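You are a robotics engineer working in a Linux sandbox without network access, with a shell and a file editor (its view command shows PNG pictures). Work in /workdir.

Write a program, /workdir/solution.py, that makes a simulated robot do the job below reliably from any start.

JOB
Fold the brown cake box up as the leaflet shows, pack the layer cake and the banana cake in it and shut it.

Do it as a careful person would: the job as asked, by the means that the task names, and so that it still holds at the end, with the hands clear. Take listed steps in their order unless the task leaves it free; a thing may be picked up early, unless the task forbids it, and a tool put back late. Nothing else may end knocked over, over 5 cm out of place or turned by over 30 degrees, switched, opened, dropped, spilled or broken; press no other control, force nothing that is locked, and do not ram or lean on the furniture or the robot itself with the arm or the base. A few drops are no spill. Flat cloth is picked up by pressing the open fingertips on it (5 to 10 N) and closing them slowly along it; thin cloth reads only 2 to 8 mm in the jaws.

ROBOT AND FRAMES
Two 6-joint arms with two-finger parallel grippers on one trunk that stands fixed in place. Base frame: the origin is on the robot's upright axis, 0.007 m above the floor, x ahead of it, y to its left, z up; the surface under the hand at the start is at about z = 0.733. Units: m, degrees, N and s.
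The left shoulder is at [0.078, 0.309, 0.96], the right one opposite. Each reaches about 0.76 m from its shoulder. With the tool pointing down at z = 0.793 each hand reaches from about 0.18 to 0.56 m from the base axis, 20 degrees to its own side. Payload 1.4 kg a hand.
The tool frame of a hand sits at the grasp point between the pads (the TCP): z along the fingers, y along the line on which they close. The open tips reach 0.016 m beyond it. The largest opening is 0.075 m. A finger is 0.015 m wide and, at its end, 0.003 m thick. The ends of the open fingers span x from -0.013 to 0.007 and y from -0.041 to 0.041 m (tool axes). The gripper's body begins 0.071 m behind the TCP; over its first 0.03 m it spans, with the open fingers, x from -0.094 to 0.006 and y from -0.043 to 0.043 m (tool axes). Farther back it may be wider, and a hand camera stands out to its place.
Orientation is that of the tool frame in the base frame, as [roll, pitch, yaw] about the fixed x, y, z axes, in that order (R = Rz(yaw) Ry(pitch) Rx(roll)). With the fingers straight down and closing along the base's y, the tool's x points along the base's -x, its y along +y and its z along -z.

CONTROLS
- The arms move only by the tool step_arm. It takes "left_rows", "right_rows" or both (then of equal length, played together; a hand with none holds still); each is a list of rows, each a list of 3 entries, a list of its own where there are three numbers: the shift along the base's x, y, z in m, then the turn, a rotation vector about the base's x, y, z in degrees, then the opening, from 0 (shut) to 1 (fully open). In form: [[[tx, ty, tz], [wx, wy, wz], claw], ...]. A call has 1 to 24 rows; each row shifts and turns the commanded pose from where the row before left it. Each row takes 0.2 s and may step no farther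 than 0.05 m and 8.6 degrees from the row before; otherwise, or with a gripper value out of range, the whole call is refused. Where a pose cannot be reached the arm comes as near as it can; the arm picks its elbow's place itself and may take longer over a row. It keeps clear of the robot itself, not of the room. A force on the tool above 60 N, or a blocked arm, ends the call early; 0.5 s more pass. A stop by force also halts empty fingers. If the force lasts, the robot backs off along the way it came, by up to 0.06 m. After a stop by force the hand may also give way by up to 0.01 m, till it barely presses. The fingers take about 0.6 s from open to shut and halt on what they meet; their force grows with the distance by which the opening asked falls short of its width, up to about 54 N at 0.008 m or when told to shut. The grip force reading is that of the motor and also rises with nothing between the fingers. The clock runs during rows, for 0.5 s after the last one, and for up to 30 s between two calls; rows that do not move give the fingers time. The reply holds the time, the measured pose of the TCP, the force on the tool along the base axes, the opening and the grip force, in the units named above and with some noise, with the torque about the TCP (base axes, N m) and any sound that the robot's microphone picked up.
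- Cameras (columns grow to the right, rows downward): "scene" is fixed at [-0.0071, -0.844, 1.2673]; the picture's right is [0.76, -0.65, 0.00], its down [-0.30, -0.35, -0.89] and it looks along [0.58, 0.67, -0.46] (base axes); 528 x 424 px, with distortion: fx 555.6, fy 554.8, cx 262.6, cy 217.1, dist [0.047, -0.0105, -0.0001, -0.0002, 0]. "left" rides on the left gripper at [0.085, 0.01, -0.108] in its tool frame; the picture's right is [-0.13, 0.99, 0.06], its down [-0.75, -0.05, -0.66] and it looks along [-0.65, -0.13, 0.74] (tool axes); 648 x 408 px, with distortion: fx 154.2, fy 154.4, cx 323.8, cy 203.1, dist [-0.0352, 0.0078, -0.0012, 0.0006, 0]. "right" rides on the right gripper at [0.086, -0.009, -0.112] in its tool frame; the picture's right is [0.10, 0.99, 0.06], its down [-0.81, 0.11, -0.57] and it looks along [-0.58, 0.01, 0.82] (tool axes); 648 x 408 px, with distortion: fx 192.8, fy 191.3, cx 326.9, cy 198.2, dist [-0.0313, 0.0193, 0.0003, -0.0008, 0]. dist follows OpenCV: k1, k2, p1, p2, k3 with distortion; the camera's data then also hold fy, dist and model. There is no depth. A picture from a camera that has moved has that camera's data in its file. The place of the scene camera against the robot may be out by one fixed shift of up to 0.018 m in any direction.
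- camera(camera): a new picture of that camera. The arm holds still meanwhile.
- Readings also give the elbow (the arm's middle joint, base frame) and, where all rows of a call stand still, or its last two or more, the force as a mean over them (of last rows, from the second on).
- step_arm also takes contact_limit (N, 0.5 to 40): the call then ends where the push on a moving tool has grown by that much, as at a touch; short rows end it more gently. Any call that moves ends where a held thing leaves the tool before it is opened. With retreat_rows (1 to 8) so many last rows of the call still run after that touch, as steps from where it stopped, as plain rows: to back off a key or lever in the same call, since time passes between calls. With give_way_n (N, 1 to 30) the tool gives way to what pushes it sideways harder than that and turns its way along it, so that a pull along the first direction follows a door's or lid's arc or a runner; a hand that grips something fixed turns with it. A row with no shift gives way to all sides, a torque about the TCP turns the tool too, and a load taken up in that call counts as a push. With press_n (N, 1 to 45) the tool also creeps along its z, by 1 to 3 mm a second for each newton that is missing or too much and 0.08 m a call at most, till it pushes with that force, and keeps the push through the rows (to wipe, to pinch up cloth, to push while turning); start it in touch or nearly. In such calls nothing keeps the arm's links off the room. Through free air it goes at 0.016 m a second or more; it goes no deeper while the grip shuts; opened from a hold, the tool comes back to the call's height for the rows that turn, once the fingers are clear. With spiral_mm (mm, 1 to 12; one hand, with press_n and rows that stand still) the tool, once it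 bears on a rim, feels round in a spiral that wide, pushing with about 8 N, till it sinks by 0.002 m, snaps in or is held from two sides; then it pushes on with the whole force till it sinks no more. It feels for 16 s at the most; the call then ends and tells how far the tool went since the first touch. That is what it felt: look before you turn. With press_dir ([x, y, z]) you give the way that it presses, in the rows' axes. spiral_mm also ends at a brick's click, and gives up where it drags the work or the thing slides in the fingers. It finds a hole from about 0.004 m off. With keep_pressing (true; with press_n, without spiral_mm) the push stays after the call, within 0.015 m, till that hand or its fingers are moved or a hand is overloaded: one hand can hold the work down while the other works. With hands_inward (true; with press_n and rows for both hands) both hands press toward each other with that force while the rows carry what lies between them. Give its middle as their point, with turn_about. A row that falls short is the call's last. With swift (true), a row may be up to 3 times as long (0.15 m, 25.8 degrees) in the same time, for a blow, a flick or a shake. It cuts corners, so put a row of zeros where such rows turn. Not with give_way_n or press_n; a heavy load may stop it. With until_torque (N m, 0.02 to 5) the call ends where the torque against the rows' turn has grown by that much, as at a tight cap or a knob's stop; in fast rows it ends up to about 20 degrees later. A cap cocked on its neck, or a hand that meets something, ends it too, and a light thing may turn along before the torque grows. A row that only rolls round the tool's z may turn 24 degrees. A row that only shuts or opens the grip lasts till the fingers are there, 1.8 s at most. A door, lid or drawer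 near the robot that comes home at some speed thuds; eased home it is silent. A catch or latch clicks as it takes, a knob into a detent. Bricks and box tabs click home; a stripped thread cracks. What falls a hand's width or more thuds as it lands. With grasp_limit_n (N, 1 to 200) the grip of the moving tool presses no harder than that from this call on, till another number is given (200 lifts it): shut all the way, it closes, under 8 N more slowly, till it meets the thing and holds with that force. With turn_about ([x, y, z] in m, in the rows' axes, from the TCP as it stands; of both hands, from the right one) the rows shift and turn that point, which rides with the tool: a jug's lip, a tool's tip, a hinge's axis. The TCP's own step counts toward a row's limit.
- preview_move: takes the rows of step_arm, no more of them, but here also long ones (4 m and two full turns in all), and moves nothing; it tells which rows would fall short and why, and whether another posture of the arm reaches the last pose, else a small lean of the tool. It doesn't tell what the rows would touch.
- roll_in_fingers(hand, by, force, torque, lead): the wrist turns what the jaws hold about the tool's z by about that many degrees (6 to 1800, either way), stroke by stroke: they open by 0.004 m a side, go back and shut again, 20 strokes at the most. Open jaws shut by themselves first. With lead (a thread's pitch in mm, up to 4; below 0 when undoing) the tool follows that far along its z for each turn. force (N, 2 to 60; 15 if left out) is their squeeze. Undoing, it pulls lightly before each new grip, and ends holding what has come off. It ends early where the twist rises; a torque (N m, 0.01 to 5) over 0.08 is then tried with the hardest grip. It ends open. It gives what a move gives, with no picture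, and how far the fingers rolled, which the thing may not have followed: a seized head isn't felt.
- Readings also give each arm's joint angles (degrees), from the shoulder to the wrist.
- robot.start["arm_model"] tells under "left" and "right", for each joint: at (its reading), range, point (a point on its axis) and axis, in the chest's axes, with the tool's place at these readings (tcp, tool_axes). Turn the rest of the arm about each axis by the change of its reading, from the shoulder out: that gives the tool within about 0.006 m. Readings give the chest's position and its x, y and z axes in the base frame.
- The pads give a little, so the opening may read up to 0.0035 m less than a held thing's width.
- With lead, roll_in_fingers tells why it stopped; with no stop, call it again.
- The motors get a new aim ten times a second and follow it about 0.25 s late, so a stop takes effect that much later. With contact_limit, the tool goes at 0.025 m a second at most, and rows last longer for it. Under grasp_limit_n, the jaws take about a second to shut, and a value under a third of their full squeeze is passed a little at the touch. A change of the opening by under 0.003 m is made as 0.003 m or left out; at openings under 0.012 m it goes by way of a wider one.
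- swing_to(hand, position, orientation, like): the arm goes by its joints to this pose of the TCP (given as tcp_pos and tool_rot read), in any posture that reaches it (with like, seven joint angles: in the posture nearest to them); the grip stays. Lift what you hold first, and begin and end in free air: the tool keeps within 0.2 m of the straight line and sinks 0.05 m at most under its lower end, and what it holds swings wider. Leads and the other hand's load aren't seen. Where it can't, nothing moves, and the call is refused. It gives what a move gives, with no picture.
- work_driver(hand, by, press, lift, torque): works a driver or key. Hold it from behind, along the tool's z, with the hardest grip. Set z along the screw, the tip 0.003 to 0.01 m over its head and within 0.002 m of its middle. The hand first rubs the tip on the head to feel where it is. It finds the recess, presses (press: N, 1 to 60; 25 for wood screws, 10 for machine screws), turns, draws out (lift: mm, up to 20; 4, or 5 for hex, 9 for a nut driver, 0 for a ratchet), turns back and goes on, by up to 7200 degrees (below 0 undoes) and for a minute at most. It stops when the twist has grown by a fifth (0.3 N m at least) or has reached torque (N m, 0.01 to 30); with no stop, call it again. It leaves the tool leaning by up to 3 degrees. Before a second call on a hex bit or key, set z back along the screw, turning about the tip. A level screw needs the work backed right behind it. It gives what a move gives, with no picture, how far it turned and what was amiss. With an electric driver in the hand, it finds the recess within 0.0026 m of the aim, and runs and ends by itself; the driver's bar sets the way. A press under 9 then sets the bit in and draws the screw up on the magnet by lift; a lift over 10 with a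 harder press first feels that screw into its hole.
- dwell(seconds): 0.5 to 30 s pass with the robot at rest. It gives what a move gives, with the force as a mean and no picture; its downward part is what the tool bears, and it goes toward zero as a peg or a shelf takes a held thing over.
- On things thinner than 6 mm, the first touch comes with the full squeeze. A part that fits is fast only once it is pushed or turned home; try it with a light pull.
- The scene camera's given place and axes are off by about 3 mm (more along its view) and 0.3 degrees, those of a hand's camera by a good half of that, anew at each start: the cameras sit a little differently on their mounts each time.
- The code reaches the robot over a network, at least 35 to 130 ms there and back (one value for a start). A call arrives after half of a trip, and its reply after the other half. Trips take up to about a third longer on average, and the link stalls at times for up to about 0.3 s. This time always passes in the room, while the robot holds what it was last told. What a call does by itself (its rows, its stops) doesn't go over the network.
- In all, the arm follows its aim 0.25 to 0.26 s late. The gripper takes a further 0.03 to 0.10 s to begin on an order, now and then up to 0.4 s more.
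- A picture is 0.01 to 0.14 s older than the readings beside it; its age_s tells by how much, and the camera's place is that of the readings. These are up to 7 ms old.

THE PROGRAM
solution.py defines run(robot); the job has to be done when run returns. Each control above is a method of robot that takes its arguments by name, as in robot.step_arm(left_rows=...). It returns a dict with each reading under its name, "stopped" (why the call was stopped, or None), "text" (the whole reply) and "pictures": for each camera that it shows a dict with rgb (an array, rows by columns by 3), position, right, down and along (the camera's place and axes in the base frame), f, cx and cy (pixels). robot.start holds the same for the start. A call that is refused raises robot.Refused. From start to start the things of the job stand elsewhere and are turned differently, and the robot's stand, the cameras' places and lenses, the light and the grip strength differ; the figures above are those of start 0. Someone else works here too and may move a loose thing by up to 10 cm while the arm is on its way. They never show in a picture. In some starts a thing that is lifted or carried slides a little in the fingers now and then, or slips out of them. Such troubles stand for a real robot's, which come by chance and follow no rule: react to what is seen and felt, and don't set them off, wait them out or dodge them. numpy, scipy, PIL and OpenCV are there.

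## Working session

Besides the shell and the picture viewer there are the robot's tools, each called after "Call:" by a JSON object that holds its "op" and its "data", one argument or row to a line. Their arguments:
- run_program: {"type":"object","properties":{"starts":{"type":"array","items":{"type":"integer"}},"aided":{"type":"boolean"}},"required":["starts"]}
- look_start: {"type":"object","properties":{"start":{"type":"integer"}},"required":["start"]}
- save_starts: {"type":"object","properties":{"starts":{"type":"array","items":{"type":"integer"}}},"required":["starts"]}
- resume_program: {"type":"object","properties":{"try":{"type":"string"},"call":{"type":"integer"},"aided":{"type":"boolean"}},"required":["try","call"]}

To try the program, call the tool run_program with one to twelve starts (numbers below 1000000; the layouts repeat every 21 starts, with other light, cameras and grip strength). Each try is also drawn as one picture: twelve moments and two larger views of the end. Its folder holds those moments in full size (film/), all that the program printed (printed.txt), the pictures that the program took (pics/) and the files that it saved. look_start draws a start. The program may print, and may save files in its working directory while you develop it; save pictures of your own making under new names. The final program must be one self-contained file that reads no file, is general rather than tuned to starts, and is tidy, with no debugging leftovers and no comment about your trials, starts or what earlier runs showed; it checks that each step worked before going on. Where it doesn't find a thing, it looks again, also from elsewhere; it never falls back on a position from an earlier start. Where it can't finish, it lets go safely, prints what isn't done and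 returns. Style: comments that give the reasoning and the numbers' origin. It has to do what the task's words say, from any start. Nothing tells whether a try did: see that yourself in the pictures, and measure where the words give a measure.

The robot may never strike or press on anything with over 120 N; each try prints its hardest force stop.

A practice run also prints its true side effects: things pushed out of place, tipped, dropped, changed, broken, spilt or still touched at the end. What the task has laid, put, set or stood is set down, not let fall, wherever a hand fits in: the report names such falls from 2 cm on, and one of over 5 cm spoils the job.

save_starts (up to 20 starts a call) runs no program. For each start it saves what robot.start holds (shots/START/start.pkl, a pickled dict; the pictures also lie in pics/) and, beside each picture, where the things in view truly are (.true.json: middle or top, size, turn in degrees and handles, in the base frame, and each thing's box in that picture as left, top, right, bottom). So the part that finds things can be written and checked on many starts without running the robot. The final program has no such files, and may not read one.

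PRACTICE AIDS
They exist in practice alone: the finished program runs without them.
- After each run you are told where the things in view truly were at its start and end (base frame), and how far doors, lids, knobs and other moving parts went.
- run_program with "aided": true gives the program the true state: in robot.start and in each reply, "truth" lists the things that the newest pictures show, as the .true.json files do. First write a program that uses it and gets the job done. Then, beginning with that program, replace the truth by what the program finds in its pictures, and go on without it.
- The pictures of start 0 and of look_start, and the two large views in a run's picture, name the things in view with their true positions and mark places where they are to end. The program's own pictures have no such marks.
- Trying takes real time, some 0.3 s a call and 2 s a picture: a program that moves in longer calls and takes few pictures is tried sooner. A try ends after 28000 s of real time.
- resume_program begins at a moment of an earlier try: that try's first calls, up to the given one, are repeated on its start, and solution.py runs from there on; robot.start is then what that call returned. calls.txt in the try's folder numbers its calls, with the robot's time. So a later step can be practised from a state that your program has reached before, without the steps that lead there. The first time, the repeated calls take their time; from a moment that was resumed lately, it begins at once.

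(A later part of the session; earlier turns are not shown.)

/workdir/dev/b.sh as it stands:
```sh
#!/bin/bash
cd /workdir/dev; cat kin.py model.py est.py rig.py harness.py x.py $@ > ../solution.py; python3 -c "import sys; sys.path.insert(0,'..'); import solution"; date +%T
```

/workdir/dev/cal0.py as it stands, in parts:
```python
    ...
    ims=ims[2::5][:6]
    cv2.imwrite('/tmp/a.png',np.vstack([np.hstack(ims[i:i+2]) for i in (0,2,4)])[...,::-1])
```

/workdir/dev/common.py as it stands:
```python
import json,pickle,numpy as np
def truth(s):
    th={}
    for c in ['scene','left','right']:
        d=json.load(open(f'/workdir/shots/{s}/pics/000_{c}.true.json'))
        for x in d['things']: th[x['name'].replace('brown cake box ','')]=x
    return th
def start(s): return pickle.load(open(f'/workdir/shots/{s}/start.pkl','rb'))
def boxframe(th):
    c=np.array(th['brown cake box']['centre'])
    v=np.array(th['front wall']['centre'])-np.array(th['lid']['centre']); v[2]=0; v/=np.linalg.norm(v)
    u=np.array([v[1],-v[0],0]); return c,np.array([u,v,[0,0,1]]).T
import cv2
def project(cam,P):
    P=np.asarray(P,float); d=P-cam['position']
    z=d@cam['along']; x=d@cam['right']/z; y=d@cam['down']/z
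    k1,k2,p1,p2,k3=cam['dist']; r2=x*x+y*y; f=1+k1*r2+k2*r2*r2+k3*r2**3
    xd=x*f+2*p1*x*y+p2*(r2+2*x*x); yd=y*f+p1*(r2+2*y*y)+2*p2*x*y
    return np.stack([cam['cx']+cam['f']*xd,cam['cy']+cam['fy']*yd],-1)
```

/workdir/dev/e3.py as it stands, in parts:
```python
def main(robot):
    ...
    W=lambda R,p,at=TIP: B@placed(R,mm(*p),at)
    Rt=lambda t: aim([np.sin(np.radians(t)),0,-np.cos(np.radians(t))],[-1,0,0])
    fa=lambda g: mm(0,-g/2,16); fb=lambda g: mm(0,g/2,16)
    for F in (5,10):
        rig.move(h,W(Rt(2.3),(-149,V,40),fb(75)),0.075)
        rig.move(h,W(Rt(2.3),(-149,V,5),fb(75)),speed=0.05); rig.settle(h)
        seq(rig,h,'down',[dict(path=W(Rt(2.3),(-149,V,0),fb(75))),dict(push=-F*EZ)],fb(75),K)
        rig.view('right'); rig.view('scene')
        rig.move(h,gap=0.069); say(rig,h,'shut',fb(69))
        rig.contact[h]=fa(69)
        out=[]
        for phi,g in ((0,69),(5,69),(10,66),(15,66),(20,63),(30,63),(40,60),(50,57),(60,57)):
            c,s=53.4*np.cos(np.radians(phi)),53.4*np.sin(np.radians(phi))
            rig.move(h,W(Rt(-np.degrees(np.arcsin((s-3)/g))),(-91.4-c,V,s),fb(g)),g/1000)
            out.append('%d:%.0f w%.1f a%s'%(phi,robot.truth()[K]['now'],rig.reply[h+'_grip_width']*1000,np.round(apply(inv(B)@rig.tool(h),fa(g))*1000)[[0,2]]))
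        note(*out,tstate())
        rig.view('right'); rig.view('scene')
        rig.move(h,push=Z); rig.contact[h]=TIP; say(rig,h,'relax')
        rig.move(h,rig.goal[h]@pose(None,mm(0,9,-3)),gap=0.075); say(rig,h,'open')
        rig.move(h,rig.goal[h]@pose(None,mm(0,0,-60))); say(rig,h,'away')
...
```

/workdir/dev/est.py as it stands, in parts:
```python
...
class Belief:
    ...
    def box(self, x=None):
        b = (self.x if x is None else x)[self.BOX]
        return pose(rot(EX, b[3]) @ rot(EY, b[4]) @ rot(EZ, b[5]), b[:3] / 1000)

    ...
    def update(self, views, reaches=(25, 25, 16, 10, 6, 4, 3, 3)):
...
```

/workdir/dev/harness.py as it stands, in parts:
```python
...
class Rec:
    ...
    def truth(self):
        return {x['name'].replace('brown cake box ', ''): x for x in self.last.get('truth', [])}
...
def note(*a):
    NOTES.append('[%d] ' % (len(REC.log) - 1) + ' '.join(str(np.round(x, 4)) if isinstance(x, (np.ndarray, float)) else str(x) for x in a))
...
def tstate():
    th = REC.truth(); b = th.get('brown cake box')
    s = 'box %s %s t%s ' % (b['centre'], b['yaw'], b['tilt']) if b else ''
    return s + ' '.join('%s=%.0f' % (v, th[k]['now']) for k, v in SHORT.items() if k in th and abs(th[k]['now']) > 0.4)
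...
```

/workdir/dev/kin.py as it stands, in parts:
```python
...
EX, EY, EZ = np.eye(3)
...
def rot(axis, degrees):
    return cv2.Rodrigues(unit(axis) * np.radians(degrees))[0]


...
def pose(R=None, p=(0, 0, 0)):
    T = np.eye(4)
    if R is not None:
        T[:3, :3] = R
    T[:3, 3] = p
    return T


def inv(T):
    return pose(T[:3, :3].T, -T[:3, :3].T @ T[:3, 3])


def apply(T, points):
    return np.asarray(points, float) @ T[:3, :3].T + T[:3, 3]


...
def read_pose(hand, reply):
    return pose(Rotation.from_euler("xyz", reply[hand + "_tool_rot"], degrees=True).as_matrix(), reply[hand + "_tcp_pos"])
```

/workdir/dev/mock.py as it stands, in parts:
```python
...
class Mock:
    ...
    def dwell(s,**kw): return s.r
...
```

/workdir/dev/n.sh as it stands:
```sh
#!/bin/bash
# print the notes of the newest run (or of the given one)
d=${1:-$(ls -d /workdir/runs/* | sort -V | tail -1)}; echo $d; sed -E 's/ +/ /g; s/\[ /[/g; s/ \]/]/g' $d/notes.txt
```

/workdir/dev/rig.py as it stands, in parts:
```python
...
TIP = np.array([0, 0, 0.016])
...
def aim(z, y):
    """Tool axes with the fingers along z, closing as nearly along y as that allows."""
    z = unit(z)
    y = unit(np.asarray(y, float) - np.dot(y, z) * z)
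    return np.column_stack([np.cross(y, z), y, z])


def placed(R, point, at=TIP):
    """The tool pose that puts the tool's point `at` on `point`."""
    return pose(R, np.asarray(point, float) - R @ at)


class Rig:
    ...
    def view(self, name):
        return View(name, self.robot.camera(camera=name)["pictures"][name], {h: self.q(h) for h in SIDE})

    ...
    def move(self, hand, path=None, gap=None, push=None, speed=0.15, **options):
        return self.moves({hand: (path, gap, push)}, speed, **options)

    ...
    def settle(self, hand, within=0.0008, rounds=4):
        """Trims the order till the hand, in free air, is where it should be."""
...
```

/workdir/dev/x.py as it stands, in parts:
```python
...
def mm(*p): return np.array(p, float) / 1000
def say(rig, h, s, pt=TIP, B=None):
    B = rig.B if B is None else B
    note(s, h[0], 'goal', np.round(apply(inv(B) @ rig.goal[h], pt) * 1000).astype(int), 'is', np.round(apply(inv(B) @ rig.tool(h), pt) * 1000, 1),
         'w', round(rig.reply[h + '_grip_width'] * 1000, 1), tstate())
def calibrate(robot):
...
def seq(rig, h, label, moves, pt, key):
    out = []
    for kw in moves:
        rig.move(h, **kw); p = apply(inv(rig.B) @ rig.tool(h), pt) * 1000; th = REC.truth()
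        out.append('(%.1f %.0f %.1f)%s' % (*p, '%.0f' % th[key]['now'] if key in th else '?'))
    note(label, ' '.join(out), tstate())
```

```bash
cd /workdir/dev; cat > pic.py <<'EOF'
"""pic.py RUN name[:x0,y0,x1,y1] ... : montage of a run's pictures (hand pictures upright) to /tmp/a.png"""
import sys,glob,cv2,numpy as np
d=sorted(glob.glob('/workdir/runs/%s*'%(sys.argv[1] if sys.argv[1]!='.' else '')),key=lambda s:int(s.split('/')[-1].split('_')[0]))[-1]
ims=[]
for a in sys.argv[2:]:
    n,*c=a.split(':'); f=sorted(glob.glob(d+'/pics/%s*.png'%n)+glob.glob(d+'/film/%s_*.png'%n[1:] if n[0]=='f' else ''))[0]
    im=cv2.imread(f)
    if 'left' in f or 'right' in f: im=im[::-1,::-1]
    if c: x0,y0,x1,y1=map(int,c[0].split(',')); im=im[y0:y1,x0:x1]
    s=min(600/im.shape[1],430/im.shape[0]); im=cv2.resize(im,None,fx=s,fy=s,interpolation=cv2.INTER_CUBIC)
    cv2.putText(im,n,(4,16),0,0.55,(0,255,255),2); ims.append(im)
H=max(i.shape[0] for i in ims); W=max(i.shape[1] for i in ims); nc=min(len(ims),2 if len(ims)<=4 else 3)
out=np.zeros((H*((len(ims)+nc-1)//nc),W*nc,3),np.uint8)
for k,i in enumerate(ims): out[k//nc*H:k//nc*H+i.shape[0],k%nc*W:k%nc*W+i.shape[1]]=i
cv2.imwrite('/tmp/a.png',out)
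EOF
python3 pic.py 009 036:150,100,500,340 037; python3 - <<'EOF'
from cal0 import *
log=pickle.load(open('../runs/009_start4/log.pkl','rb'))
B=pose(rot(EZ,-5.7),[.497,-.177,.749])
for i,(n,kw,r) in enumerate(log):
    if i>32 and n=='step_arm':
        M=inv(B)@read_pose('right',r); g=r['right_grip_width']
        print(i,apply(M,[[0,g/2,.016],[0,-g/2,.016]]).ravel()*1000,g,r['right_grip_force'],r['truth'][0]['centre'])
EOF
```

```text
33 [-151.18  -19.55    2.04  -76.19  -20.86    2.17] 0.075 0.0 [0.497, -0.177, 0.749]
34 [-151.24  -18.08   -1.16  -76.25  -19.13   -1.03] 0.075 0.0 [0.497, -0.177, 0.749]
35 [-152.04  -17.57   -2.43  -77.05  -18.61   -2.56] 0.075 0.0 [0.497, -0.177, 0.749]
38 [-149.57  -17.37   -2.43  -80.77  -18.33   -2.55] 0.0688 0.1 [0.497, -0.177, 0.749]
39 [-149.32  -18.2    -2.51  -80.53  -19.39   -2.87] 0.0688 0.1 [0.497, -0.177, 0.749]
40 [-149.82  -19.23    2.12  -81.19  -20.43   -2.44] 0.0688 0.0 [0.497, -0.177, 0.749]
41 [-147.32  -19.      7.09  -82.21  -20.25   -1.6 ] 0.0657 0.2 [0.497, -0.177, 0.749]
42 [-147.28  -18.94   12.35  -82.84  -20.29   -0.88] 0.0658 0.1 [0.497, -0.177, 0.749]
43 [-143.65  -18.85   17.54  -83.33  -20.22    0.48] 0.0627 0.0 [0.496, -0.176, 0.749]
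44 [-140.57  -18.83   27.59  -83.49  -20.01    2.18] 0.0625 0.0 [0.496, -0.176, 0.749]
45 [-133.    -18.64   36.99  -83.42  -19.92    4.3 ] 0.0594 0.1 [0.496, -0.176, 0.749]Traceback (most recent call last):
  File "/workdir/dev/pic.py", line 6, in <module>
    n,*c=a.split(':'); f=sorted(glob.glob(d+'/pics/%s*.png'%n)+glob.glob(d+'/film/%s_*.png'%n[1:] if n[0]=='f' else ''))[0]
                         ~~~~~~~~~~~~~~~~~~~~~~~~~~~~~~~~~~~~~~~~~~~~~~~~~~~~~~~~~~~~~~~~~~~~~~~~~~~~~~~~~~~~~~~~~~~~~~~^^^
IndexError: list index out of range
```

View /tmp/a.png

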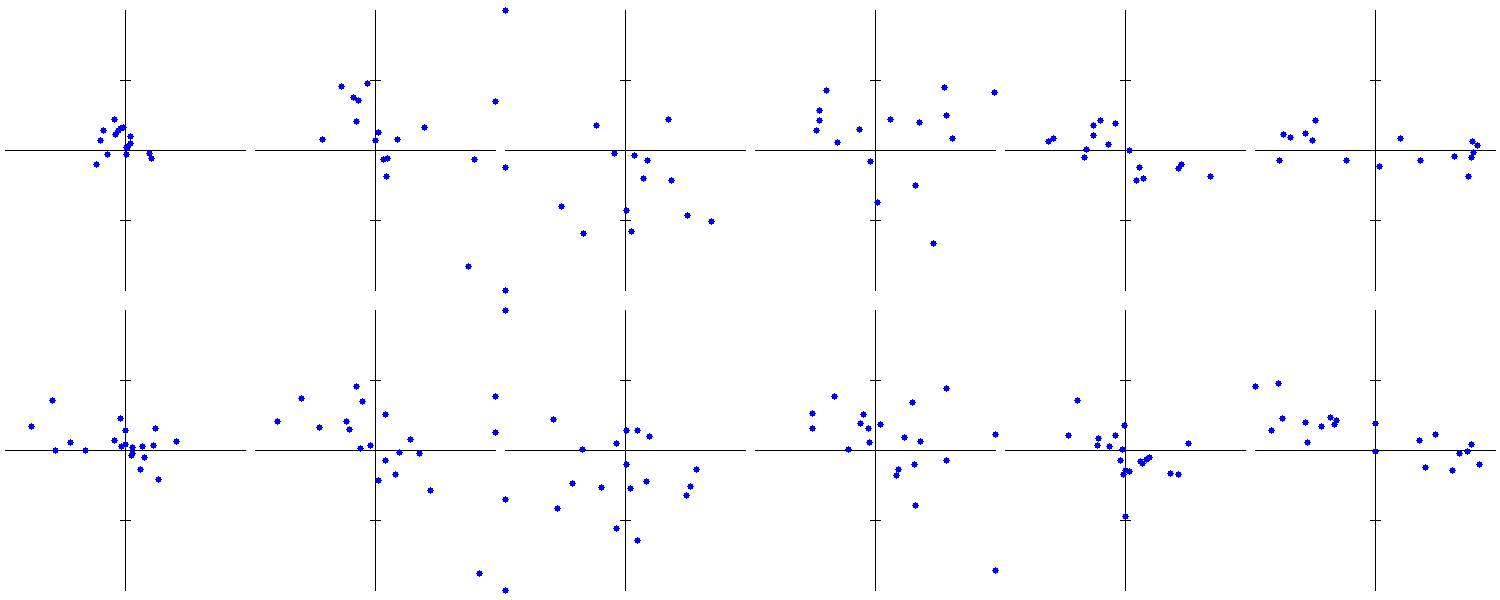

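```bash
cd /workdir/dev; ls ../runs/009_start4/pics | grep png | tr '\n' ' '; python3 - <<'EOF'
s=open('e3.py').read()
s=s.replace("""        rig.move(h,gap=0.069); say(rig,h,'shut',fb(69))
        rig.contact[h]=fa(69)
""","""        for g in (70,66,62):
            rig.move(h,gap=g/1000); say(rig,h,'shut %.1fN'%rig.reply[h+'_grip_force'],fb(g))
        rig.view('right')
        rig.contact[h]=fa(62)
""").replace("((0,69),(5,69),(10,66),(15,66),(20,63),(30,63),(40,60),(50,57),(60,57))","((0,62),(3,62),(6,62),(10,62),(15,62),(20,59),(25,59),(30,59))")
open('e3.py','w').write(s)
EOF
./b.sh e3.py; python3 mock.py 4
```

```text
000_left.png 000_right.png 000_scene.png 003_left.png 006_left.png 008_left.png 011_left.png 013_left.png 016_left.png 019_right.png 022_right.png 024_right.png 027_right.png 029_right.png 032_right.png 043_right.png 045_scene.png 08:16:52
mock done 96
```

Call:
{"op": "run_program", "data": {
  "starts": [4],
  "aided": true
}}

```text
start 4: the program ran to its end; ended at 165 s after 102 calls; force stops 0; side effects: order box is still touched; picture: runs/010_start4/film.png
truly, at the start (base frame, m): brown cake box middle [0.497, -0.177, 0.749], turned 174.0 degrees; layer cake middle [0.594, 0.111, 0.763], turned -118.0 degrees; brown cake box inside top [0.497, -0.178, 0.75], turned 174.0 degrees; banana cake middle [0.424, 0.081, 0.763], turned 56.0 degrees; brown cake box right side middle [0.38, -0.165, 0.749], turned to 0.0 degrees (shut 90.0, open 0.0); brown cake box right back ear middle [0.369, -0.272, 0.749], turned to 0.0 degrees (shut 90.0, open 0.0); brown cake box right front ear middle [0.39, -0.058, 0.749], turned to -0.0 degrees (shut 90.0, open 0.0); brown cake box back wall middle [0.487, -0.284, 0.749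], turned to -0.0 degrees (shut 90.0, open 0.0); brown cake box right lid wing middle [0.369, -0.38, 0.749], turned to 0.0 degrees (shut 90.0, open 0.0); brown cake box front wall middle [0.508, -0.069, 0.749], turned to -0.0 degrees (shut 90.0, open 0.0); brown cake box wall top middle [0.511, -0.039, 0.749], turned to -0.0 degrees (shut 90.0, open 0.0); brown cake box lid middle [0.477, -0.387, 0.749], turned to 0.0 degrees (shut 90.0, open 0.0); brown cake box inner wall middle [0.514, -0.01, 0.749], turned to -0.0 degrees (shut 90.0, open 0.0); brown cake box left side middle [0.615, -0.188, 0.749], turned to 0.0 degrees (shut 90.0, open 0.0); brown cake box left back ear middle [0.604, -0.295, 0.749], turned to 0.0 degrees (shut 90.0, open 0.0); brown cake box left front ear middle [0.625, -0.081, 0.749], turned to -0.0 degrees (shut 90.0, open 0.0)
truly, at the end (base frame, m): brown cake box middle [0.498, -0.178, 0.749], turned 175.0 degrees; layer cake middle [0.594, 0.111, 0.763], turned -118.0 degrees; brown cake box inside top [0.498, -0.18, 0.75], turned 175.0 degrees; banana cake middle [0.424, 0.081, 0.763], turned 56.0 degrees; brown cake box front wall middle [0.509, -0.071, 0.749], turned to 0.0 degrees (shut 90.0, open 0.0); brown cake box right side middle [0.381, -0.167, 0.749], turned to 0.0 degrees (shut 90.0, open 0.0); brown cake box wall top middle [0.511, -0.041, 0.749], turned to -0.0 degrees (shut 90.0, open 0.0); brown cake box right back ear middle [0.37, -0.274, 0.749], turned to 0.0 degrees (shut 90.0, open 0.0); brown cake box left front ear middle [0.626, -0.083, 0.749], turned to 0.0 degrees (shut 90.0, open 0.0); brown cake box inner wall middle [0.514, -0.012, 0.749], turned to -0.0 degrees (shut 90.0, open 0.0); brown cake box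 left side middle [0.616, -0.19, 0.749], turned to 0.0 degrees (shut 90.0, open 0.0); brown cake box right front ear middle [0.391, -0.06, 0.749], turned to 0.0 degrees (shut 90.0, open 0.0); brown cake box back wall middle [0.488, -0.286, 0.749], turned to -0.0 degrees (shut 90.0, open 0.0); brown cake box right lid wing middle [0.371, -0.382, 0.749], turned to 0.0 degrees (shut 90.0, open 0.0); brown cake box left back ear middle [0.605, -0.297, 0.749], turned to 0.0 degrees (shut 90.0, open 0.0); brown cake box lid middle [0.478, -0.389, 0.749], turned to 0.0 degrees (shut 90.0, open 0.0)
truly, parts that move: brown cake box right side turns from 90 (shut) to 0 (open) degrees: 0 at the start, 0 to 0 on the way, 0 at the end; brown cake box right back ear turns from 90 (shut) to 0 (open) degrees: 0 at the start, 0 to 0 on the way, 0 at the end; brown cake box right front ear turns from 90 (shut) to 0 (open) degrees: -0 at the start, -0 to -0 on the way, 0 at the end; brown cake box back wall turns from 90 (shut) to 0 (open) degrees: -0 at the start, -0 to -0 on the way, -0 at the end; brown cake box right lid wing turns from 90 (shut) to 0 (open) degrees: 0 at the start, 0 to 0 on the way, 0 at the end; brown cake box front wall turns from 90 (shut) to 0 (open) degrees: -0 at the start, -0 to -0 on the way, 0 at the end; brown cake box wall top turns from 90 (shut) to 0 (open) degrees: -0 at the start, -0 to -0 on the way, -0 at the end; brown cake box lid turns from 90 (shut) to 0 (open) degrees: 0 at the start, 0 to 0 on the way, 0 at the end
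```

```bash
cd /workdir/dev; ./n.sh; head -8 ../runs/009_start4/calls.txt; python3 - <<'EOF'
s=open('pic.py').read()
s=s.replace("ims=[]\n","ims=[]\nimport pickle; log=pickle.load(open(d+'/log.pkl','rb'))\n")
a=s.index("    n,*c=a.split"); b=s.index("    if 'left' in f")
s=s[:a]+"""    n,*c=a.split(':')
    if n[0]=='f': f='film'; im=cv2.imread(glob.glob(d+'/film/%s_*.png'%n[1:])[0])
    else:
        i=int(n.rstrip('lrs')); want=n[-1] if n[-1] in 'lrs' else 'lrs'
        while not [k for k in log[i][2]['pictures'] if k[0] in want]: i+=1
        f=[k for k in log[i][2]['pictures'] if k[0] in want][0]; im=log[i][2]['pictures'][f]['rgb'][...,::-1]; n='%d %s'%(i,f)
"""+s[b:]
open('pic.py','w').write(s)
EOF
python3 pic.py . 39r:200,120,440,300 42r:150,80,500,340 42s 60s
```

```text
/workdir/runs/010_start4
[27] 169/187 90/97 207/229 159/180 72/76 104/122 151/158 128/135 156/167 65/77 128/135 121/131
[27] box [500. -179.3 744.1 0. 0. -5.6] true [497. -177. 749. 0. 0. -5.7]
[34] down (-147.5 -19 3.1)0 (-149.1 -18 0.6)0 box [0.497, -0.177, 0.749] 174.0 t0 
[37] shut 0.0N r goal [-147 -20 0] is [-147.1 -18.6 1.] w 69.8 box [0.497, -0.177, 0.749] 174.0 t0 
[38] shut 0.1N r goal [-145 -20 0] is [-145.4 -19. 1.1] w 65.8 box [0.496, -0.177, 0.749] 174.0 t0 
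[39] shut 1.3N r goal [-143 -20 0] is [-143.1 -19. 1.2] w 61.9 box [0.498, -0.177, 0.749] 174.0 t0 
[48] 0:-0 w61.6 a[-83. 4.] 3:0 w61.8 a[-82. 3.] 6:0 w61.8 a[-82. 3.] 10:0 w61.8 a[-82. 3.] 15:0 w61.6 a[-82. 4.] 20:0 w58.7 a[-83. 4.] 25:0 w58.7 a[-83. 4.] 30:0 w58.5 a[-82. 4.] box [0.497, -0.177, 0.749] 174.0 t0 
[51] relax r goal [-111 -20 15] is [-108.8 -20.4 18.6] w 58.7 box [0.498, -0.177, 0.749] 174.0 t0 
[52] open r goal [-118 -20 21] is [-116.5 -21.6 20.7] w 74.7 box [0.497, -0.177, 0.749] 174.0 t0 
[53] away r goal [-94 -20 76] is [-92.6 -19.6 76.1] w 74.7 box [0.497, -0.177, 0.749] 174.0 t0 
[61] down (-147.4 -19 3.7)0 (-149.7 -18 0.3)0 box [0.497, -0.177, 0.749] 174.0 t0 
[64] shut 0.0N r goal [-147 -20 0] is [-149.2 -18.7 0.5] w 69.4 box [0.497, -0.177, 0.749] 174.0 t0 
[65] shut 0.2N r goal [-145 -20 0] is [-147.1 -19. 0.5] w 66.5 box [0.497, -0.177, 0.749] 175.0 t0 
[66] shut 1.8N r goal [-143 -20 0] is [-144.7 -19.5 0.4] w 62.8 box [0.496, -0.177, 0.749] 175.0 t0 
[75] 0:0 w62.2 a[-84. 3.] 3:0 w62.4 a[-84. 2.] 6:0 w62.4 a[-83. 2.] 10:0 w62.2 a[-83. 3.] 15:0 w62.2 a[-83. 3.] 20:0 w58.9 a[-83. 3.] 25:0 w58.9 a[-82. 3.] 30:0 w58.8 a[-82. 3.] box [0.496, -0.177, 0.749] 175.0 t0 
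[78] relax r goal [-111 -20 15] is [-110.8 -21.5 17.9] w 59.2 box [0.495, -0.177, 0.749] 175.0 t0 
[79] open r goal [-118 -20 21] is [-117.7 -22.7 20.6] w 75.0 box [0.498, -0.178, 0.749] 175.0 t0 
[80] away r goal [-94 -20 76] is [-94.7 -21.5 73.3] w 75.0 box [0.498, -0.178, 0.749] 175.0 t0 
[87] bend (-112.5 -40 35.1)0 (-158.2 -40 13.5)0 box [0.498, -0.178, 0.749] 175.0 t0 
[90] bend (-91.6 -40 43.1)0 (-158.0 -40 13.7)0 box [0.498, -0.178, 0.749] 175.0 t0 
[93] bend (-77.7 -41 41.2)0 (-158.4 -39 11.8)0 box [0.498, -0.178, 0.749] 175.0 t0 
[96] bend (-65.6 -41 32.7)0 (-158.7 -39 12.6)0 box [0.498, -0.178, 0.749] 175.0 t0 
[99] bend (-56.2 -41 22.3)0 (-159.1 -39 12.1)0 box [0.498, -0.178, 0.749] 175.0 t0 
[101] box [0.498, -0.178, 0.749] 175.0 t0 
[102] box [0.498, -0.178, 0.749] 175.0 t0 
1 2.4 s step_arm
2 4.2 s step_arm
3 4.3 s camera
4 6.8 s step_arm
5 6.9 s camera
6 9.2 s step_arm
7 9.3 s camera
8 12.8 s step_arm
```

View /tmp/a.png

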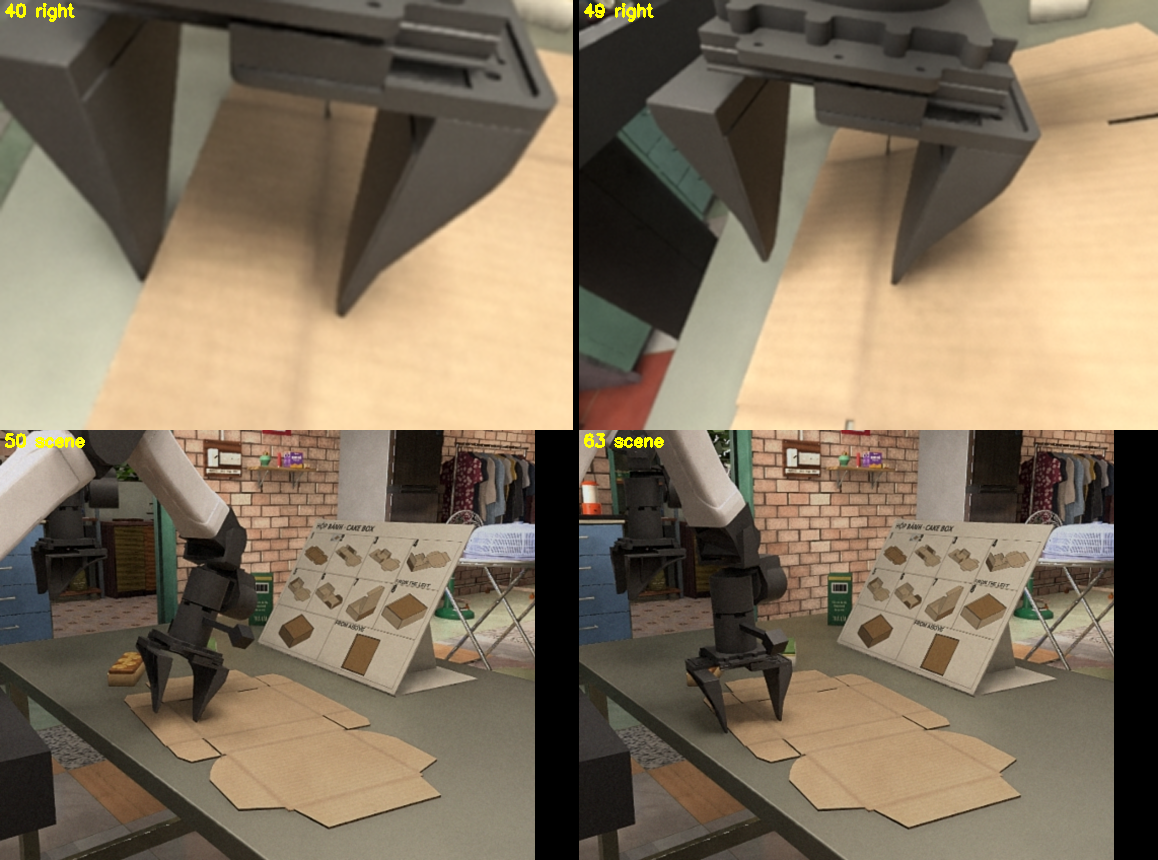

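```bash
cd /workdir/dev; cat > e4.py <<'EOF'
def main(robot):
    rig=calibrate(robot); B=rig.B; Z=np.zeros(3); V=-20; K='right side'; h='right'; bel=rig.belief
    W=lambda R,p,at=TIP: rig.B@placed(R,mm(*p),at)
    Rt=lambda t: aim([np.sin(np.radians(t)),0,-np.cos(np.radians(t))],[-1,0,0])
    fa=lambda g: mm(0,-g/2,16); fb=lambda g: mm(0,g/2,16)
    def relook():
        for i,s in ((50,8),(51,8),(55,3)): bel.cov[i,i]+=s*s
        bel.update([rig.view('scene'),rig.view('right')]); rig.B=bel.box()
    def rock(phi,g):
        c,s=53.4*np.cos(np.radians(phi)),53.4*np.sin(np.radians(phi))
        return W(Rt(-np.degrees(np.arcsin((s-3)/g))),(-91.4-c,V,s),fb(g))
    for var in (1,2,3):
        rig.move(h,W(Rt(2.3),(-147,V,40),fb(75)),0.075); relook()
        rig.move(h,W(Rt(2.3),(-147,V,5),fb(75)),speed=0.05); rig.settle(h)
        rig.contact[h]=fa(70)
        seq(rig,h,'down',[dict(path=W(Rt(2.3),(-147,V,0),fb(75))),dict(push=-[0,12,15,25][var]*EZ)],fb(75),K)
        if var in (1,3):
            P=((0,71),(0,68),(2,65),(6,62),(13,59),(20,56))
            rig.move(h,[rock(*p) for p in P],[p[1]/1000 for p in P]); say(rig,h,'rock %.1fN'%rig.reply[h+'_grip_force'],fb(56))
        else:
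            rig.move(h,rock(0,67),0.067); say(rig,h,'shut %.1fN'%rig.reply[h+'_grip_force'],fb(67))
            rig.move(h,gap=0,grasp_limit_n=4); say(rig,h,'shut %.1fN'%rig.reply[h+'_grip_force'],fb(67))
            for phi in (3,8,20):
                g=rig.reply[h+'_grip_width']*1000
                if g<50: break
                rig.move(h,rock(phi,g)); say(rig,h,'rock %.1fN'%rig.reply[h+'_grip_force'],fb(g))
            rig.gap[h]=0.07
        rig.view('right')
        rig.move(h,push=Z); rig.contact[h]=TIP
        rig.move(h,rig.goal[h]@pose(None,mm(0,9,-3)),gap=0.075,grasp_limit_n=200)
        rig.move(h,rig.goal[h]@pose(None,mm(0,0,-60))); say(rig,h,'away')
        if robot.truth()[K]['now']>5: break
    rig.move(h,W(Rt(0),(-170,V,80)),0); relook()
    if robot.truth()[K]['now']>5:
        R=Rt(40); pt=np.array([0,-0.003,0.016])
        rig.move('right',W(R,(-165,V-20,12),pt),0); rig.move('right',W(R,(-150,V-20,4),pt),0)
        RL=aim([0.6,-1.0,-1],[1,0.3,0])
        rig.move('left',W(RL,(40,60,70)),0); rig.move('left',W(RL,(40,60,4)),speed=0.05); rig.move('left',push=-10*EZ)
        for a in [60,90,110,130,150]:
            p=lambda a:[-91.4-42*np.cos(np.radians(a)),V-20,42*np.sin(np.radians(a))]
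            seq(rig,'right','bend',[dict(path=[W(R,p(b),pt) for b in [5,*range(10,a+1,10)]]),dict(path=[W(R,p(b),pt) for b in range(a,29,-10)]+[W(R,(-160,V-20,12),pt)])],pt,'right side')
            rig.view('scene')
        robot.dwell(seconds=30); note(tstate())
        rig.move('left',W(RL,(40,60,70)),push=Z); rig.move('left',pose(np.diag([-1.,1,-1]),[0.33,0.2,0.9]))
    R=aim([0,0,-1],[0,1,0])
    rig.move(h,[W(Rt(0),(-170,V,100)),W(R,(0,-60,100))]); rig.move(h,W(R,(0,-60,3)),speed=0.08)
    for F in (4,12):
        rig.move(h,push=-F*EZ)
        for p in ((0,-100,3),(0,-60,3),(-40,-60,3),(0,-60,3)):
            rig.move(h,W(R,p),speed=0.03); say(rig,h,'drag%d'%F)
EOF
./b.sh e4.py; python3 mock.py 4
```

```text
08:20:43
mock done 77
```

```bash
cd /workdir/dev; ls; cat e4.py; cat rig.py; cat x.py
```

```text
b.sh
cal0.py
cal1.py
common.py
e1.py
e2.py
e3.py
e4.py
est.py
fr.py
harness.py
kin.py
mock.py
model.py
n.sh
pic.py
rig.py
x.py
def main(robot):
    rig=calibrate(robot); B=rig.B; Z=np.zeros(3); V=-20; K='right side'; h='right'; bel=rig.belief
    W=lambda R,p,at=TIP: rig.B@placed(R,mm(*p),at)
    Rt=lambda t: aim([np.sin(np.radians(t)),0,-np.cos(np.radians(t))],[-1,0,0])
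    fa=lambda g: mm(0,-g/2,16); fb=lambda g: mm(0,g/2,16)
    def relook():
        for i,s in ((50,8),(51,8),(55,3)): bel.cov[i,i]+=s*s
        bel.update([rig.view('scene'),rig.view('right')]); rig.B=bel.box()
    def rock(phi,g):
        c,s=53.4*np.cos(np.radians(phi)),53.4*np.sin(np.radians(phi))
        return W(Rt(-np.degrees(np.arcsin((s-3)/g))),(-91.4-c,V,s),fb(g))
    for var in (1,2,3):
        rig.move(h,W(Rt(2.3),(-147,V,40),fb(75)),0.075); relook()
        rig.move(h,W(Rt(2.3),(-147,V,5),fb(75)),speed=0.05); rig.settle(h)
        rig.contact[h]=fa(70)
        seq(rig,h,'down',[dict(path=W(Rt(2.3),(-147,V,0),fb(75))),dict(push=-[0,12,15,25][var]*EZ)],fb(75),K)
        if var in (1,3):
            P=((0,71),(0,68),(2,65),(6,62),(13,59),(20,56))
            rig.move(h,[rock(*p) for p in P],[p[1]/1000 for p in P]); say(rig,h,'rock %.1fN'%rig.reply[h+'_grip_force'],fb(56))
        else:
            rig.move(h,rock(0,67),0.067); say(rig,h,'shut %.1fN'%rig.reply[h+'_grip_force'],fb(67))
            rig.move(h,gap=0,grasp_limit_n=4); say(rig,h,'shut %.1fN'%rig.reply[h+'_grip_force'],fb(67))
            for phi in (3,8,20):
                g=rig.reply[h+'_grip_width']*1000
                if g<50: break
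                rig.move(h,rock(phi,g)); say(rig,h,'rock %.1fN'%rig.reply[h+'_grip_force'],fb(g))
            rig.gap[h]=0.07
        rig.view('right')
        rig.move(h,push=Z); rig.contact[h]=TIP
        rig.move(h,rig.goal[h]@pose(None,mm(0,9,-3)),gap=0.075,grasp_limit_n=200)
        rig.move(h,rig.goal[h]@pose(None,mm(0,0,-60))); say(rig,h,'away')
        if robot.truth()[K]['now']>5: break
    rig.move(h,W(Rt(0),(-170,V,80)),0); relook()
    if robot.truth()[K]['now']>5:
        R=Rt(40); pt=np.array([0,-0.003,0.016])
        rig.move('right',W(R,(-165,V-20,12),pt),0); rig.move('right',W(R,(-150,V-20,4),pt),0)
        RL=aim([0.6,-1.0,-1],[1,0.3,0])
        rig.move('left',W(RL,(40,60,70)),0); rig.move('left',W(RL,(40,60,4)),speed=0.05); rig.move('left',push=-10*EZ)
        for a in [60,90,110,130,150]:
            p=lambda a:[-91.4-42*np.cos(np.radians(a)),V-20,42*np.sin(np.radians(a))]
            seq(rig,'right','bend',[dict(path=[W(R,p(b),pt) for b in [5,*range(10,a+1,10)]]),dict(path=[W(R,p(b),pt) for b in range(a,29,-10)]+[W(R,(-160,V-20,12),pt)])],pt,'right side')
            rig.view('scene')
        robot.dwell(seconds=30); note(tstate())
        rig.move('left',W(RL,(40,60,70)),push=Z); rig.move('left',pose(np.diag([-1.,1,-1]),[0.33,0.2,0.9]))
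    R=aim([0,0,-1],[0,1,0])
    rig.move(h,[W(Rt(0),(-170,V,100)),W(R,(0,-60,100))]); rig.move(h,W(R,(0,-60,3)),speed=0.08)
    for F in (4,12):
        rig.move(h,push=-F*EZ)
        for p in ((0,-100,3),(0,-60,3),(-40,-60,3),(0,-60,3)):
            rig.move(h,W(R,p),speed=0.03); say(rig,h,'drag%d'%F)


STIFF = np.array([80.0, 80, 80, 10, 10, 10])
TIP = np.array([0, 0, 0.016])
JAWS = 0.075


def aim(z, y):
    """Tool axes with the fingers along z, closing as nearly along y as that allows."""
    z = unit(z)
    y = unit(np.asarray(y, float) - np.dot(y, z) * z)
    return np.column_stack([np.cross(y, z), y, z])


def placed(R, point, at=TIP):
    """The tool pose that puts the tool's point `at` on `point`."""
    return pose(R, np.asarray(point, float) - R @ at)


class Rig:
    def __init__(self, robot):
        self.robot, self.belief = robot, Belief()
        self.reply = robot.start
        self.command = {h: read_pose(h, robot.start) for h in SIDE}
        self.goal = dict(self.command)
        self.push = {h: np.zeros(3) for h in SIDE}
        self.contact = {h: TIP for h in SIDE}
        self.trim = {h: np.zeros(6) for h in SIDE}
        self.gap = {h: JAWS for h in SIDE}

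    def q(self, hand):
        return joints(hand, self.reply)

    def tool(self, hand):
        return self.belief.correction(hand, self.q(hand)) @ read_pose(hand, self.reply)

    def view(self, name):
        return View(name, self.robot.camera(camera=name)["pictures"][name], {h: self.q(h) for h in SIDE})

    def joints_for(self, hand, T):
        q, room = solve(hand, T)
        for _ in range(2):
            q, room = solve(hand, inv(self.belief.correction(hand, q)) @ T)
        return q, room

    def order(self, hand, T, push):
        q, room = self.joints_for(hand, T)
        if room < 0: raise RuntimeError('MARGIN %s %s' % (hand, np.round(q)))
        M, points, axes = chain(hand, q)
        torque = np.cross(axes, apply(M, self.contact[hand]) - points) @ push
        return chain(hand, np.clip(q + self.trim[hand] + np.degrees(torque / STIFF), LOW + 0.5, HIGH - 0.5))[0]

    def move(self, hand, path=None, gap=None, push=None, speed=0.15, **options):
        return self.moves({hand: (path, gap, push)}, speed, **options)

    def moves(self, plans, speed=0.15, **options):
        """Each hand goes through its poses, openings and pushes; the hands keep in step, pose by pose."""
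        legs = max(len(p) if isinstance(p, list) else 1 for plan in plans.values() for p in plan)
        def spread(value, now):
            return value if isinstance(value, list) else [now if value is None else value] * legs
        plans = {h: list(zip(spread(T, self.goal[h]), spread(g, self.gap[h]), spread(f, self.push[h]))) for h, (T, g, f) in plans.items()}
        rows = {h: [] for h in plans}
        for leg in range(legs):
            n = 1
            for h in plans:
                A, T = self.goal[h], plans[h][leg][0]
                n = max(n, np.linalg.norm((T - A)[:3, 3]) / (0.2 * speed), np.linalg.norm(rotvec(T[:3, :3] @ A[:3, :3].T)) / min(7.5, 80 * speed))
            n = int(np.ceil(n))
            for i in range(1, n + 1):
                orders, k = {}, 1
                for h in plans:
                    T, gap, push = plans[h][leg]
                    M = self.order(h, blend(self.goal[h], T, i / n), self.push[h] + (push - self.push[h]) * i / n)
                    shift, turn = (M - self.command[h])[:3, 3], rotvec(M[:3, :3] @ self.command[h][:3, :3].T)
                    k = max(k, int(np.linalg.norm(shift) / 0.049) + 1, int(np.linalg.norm(turn) / 8.5) + 1)
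                    orders[h], self.command[h] = (shift, turn, self.gap[h] + (gap - self.gap[h]) * i / n), M
                for h, (shift, turn, gap) in orders.items():
                    rows[h] += [[(shift / k).tolist(), (turn / k).tolist(), float(np.clip(gap / JAWS, 0, 1))]] * k
            for h in plans:
                self.goal[h], self.gap[h], self.push[h] = plans[h][leg]
        for i in range(0, len(rows[h]), 24):
            self.reply = r = self.robot.step_arm(**{h + "_rows": rows[h][i:i + 24] for h in rows}, **options)
            extra = [l for l in r['text'].split('\n') if not l.startswith(('left_', 'right_', 'chest', 'time_s')) and 'joints allow' not in l]
            if extra or r['stopped']: note('!!', r['stopped'], extra)
            if r['stopped'] or 'out of reach' in r['text']: raise RuntimeError('anomaly')
        return self.reply

    def settle(self, hand, within=0.0008, rounds=4):
        """Trims the order till the hand, in free air, is where it should be."""
        for _ in range(rounds):
            miss = apply(self.tool(hand), TIP) - apply(self.goal[hand], TIP)
            if np.linalg.norm(miss) < within:
                break
            self.trim[hand] = np.clip(self.trim[hand] + self.joints_for(hand, self.goal[hand])[0] - solve(hand, read_pose(hand, self.reply))[0], -2.5, 2.5)
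            self.move(hand)

def tbox():
    th = REC.truth(); b = th['brown cake box']; yaw = b['yaw'] + 180
    yaw = (yaw + 180) % 360 - 180
    pts = [(np.array(th[k]['pivot']) - b['centre'], a) for k, a in (('left side', 0), ('front wall', 90), ('right side', 180), ('back wall', 270)) if k in th]
    d = [((np.degrees(np.arctan2(p[1], p[0])) - a - yaw + 180) % 360 - 180) for p, a in pts]
    return np.r_[np.array(b['centre']) * 1000, 0, 0, yaw + np.sum(d) / (len(d) + 1)]
def mm(*p): return np.array(p, float) / 1000
def say(rig, h, s, pt=TIP, B=None):
    B = rig.B if B is None else B
    note(s, h[0], 'goal', np.round(apply(inv(B) @ rig.goal[h], pt) * 1000).astype(int), 'is', np.round(apply(inv(B) @ rig.tool(h), pt) * 1000, 1),
         'w', round(rig.reply[h + '_grip_width'] * 1000, 1), tstate())
def calibrate(robot):
    rig = Rig(robot); bel = rig.belief
    bel.x[bel.BOX] = tbox()
    q = {h: rig.q(h) for h in SIDE}
    for n in ('scene', 'right', 'left'):
        bel.update([View(n, robot.start['pictures'][n], q)])
    D = np.diag([-1., 1, -1]); res = []
    for h in ('left', 'right'):
        rig.goal[h] = home = rig.tool(h)
    rig.move('right', pose(D, [0.3, -0.42, 0.92]))
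    for h in ('left', 'right'):
        b = bel.box()[:3, 3] + [0, 0.1 if h == 'left' else -0.08, 0]
        az = np.degrees(np.arctan2(*(b - foot(h))[1::-1]))
        for yaw, pitch, roll, z, back in [(0, -10, 0, .15, .06), (60, -5, 25, .08, .04), (50, -25, -25, .12, .05), (-60, -5, -25, .09, .04), (-50, -25, 25, .07, .08), (0, 15, 0, .08, .1)]:
            R = rot(EZ, az) @ rot(EY, pitch) @ rot(EX, roll) @ rot(EZ, yaw) @ D
            T = pose(R, b + [0, 0, z] - back * rot(EZ, az)[:, 0])
            for _ in range(40):
                qq, m = rig.joints_for(h, T)
                if m > 6 and qq[2] > 50: break
                T[:3, 3] -= 0.01 * rot(EZ, az)[:, 0]
            rig.move(h, T, speed=0.2)
            res.append('%d/%d' % bel.update([rig.view(h)]))
        rig.move(h, pose(D, [0.33, 0.2 * SIDE[h], 0.9]))
    note(' '.join(res)); note('box', np.round(bel.x[bel.BOX], 1), 'true', np.round(tbox(), 1))
    rig.B = bel.box()
    return rig
def seq(rig, h, label, moves, pt, key):
    out = []
    for kw in moves:
        rig.move(h, **kw); p = apply(inv(rig.B) @ rig.tool(h), pt) * 1000; th = REC.truth()
        out.append('(%.1f %.0f %.1f)%s' % (*p, '%.0f' % th[key]['now'] if key in th else '?'))
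    note(label, ' '.join(out), tstate())
```

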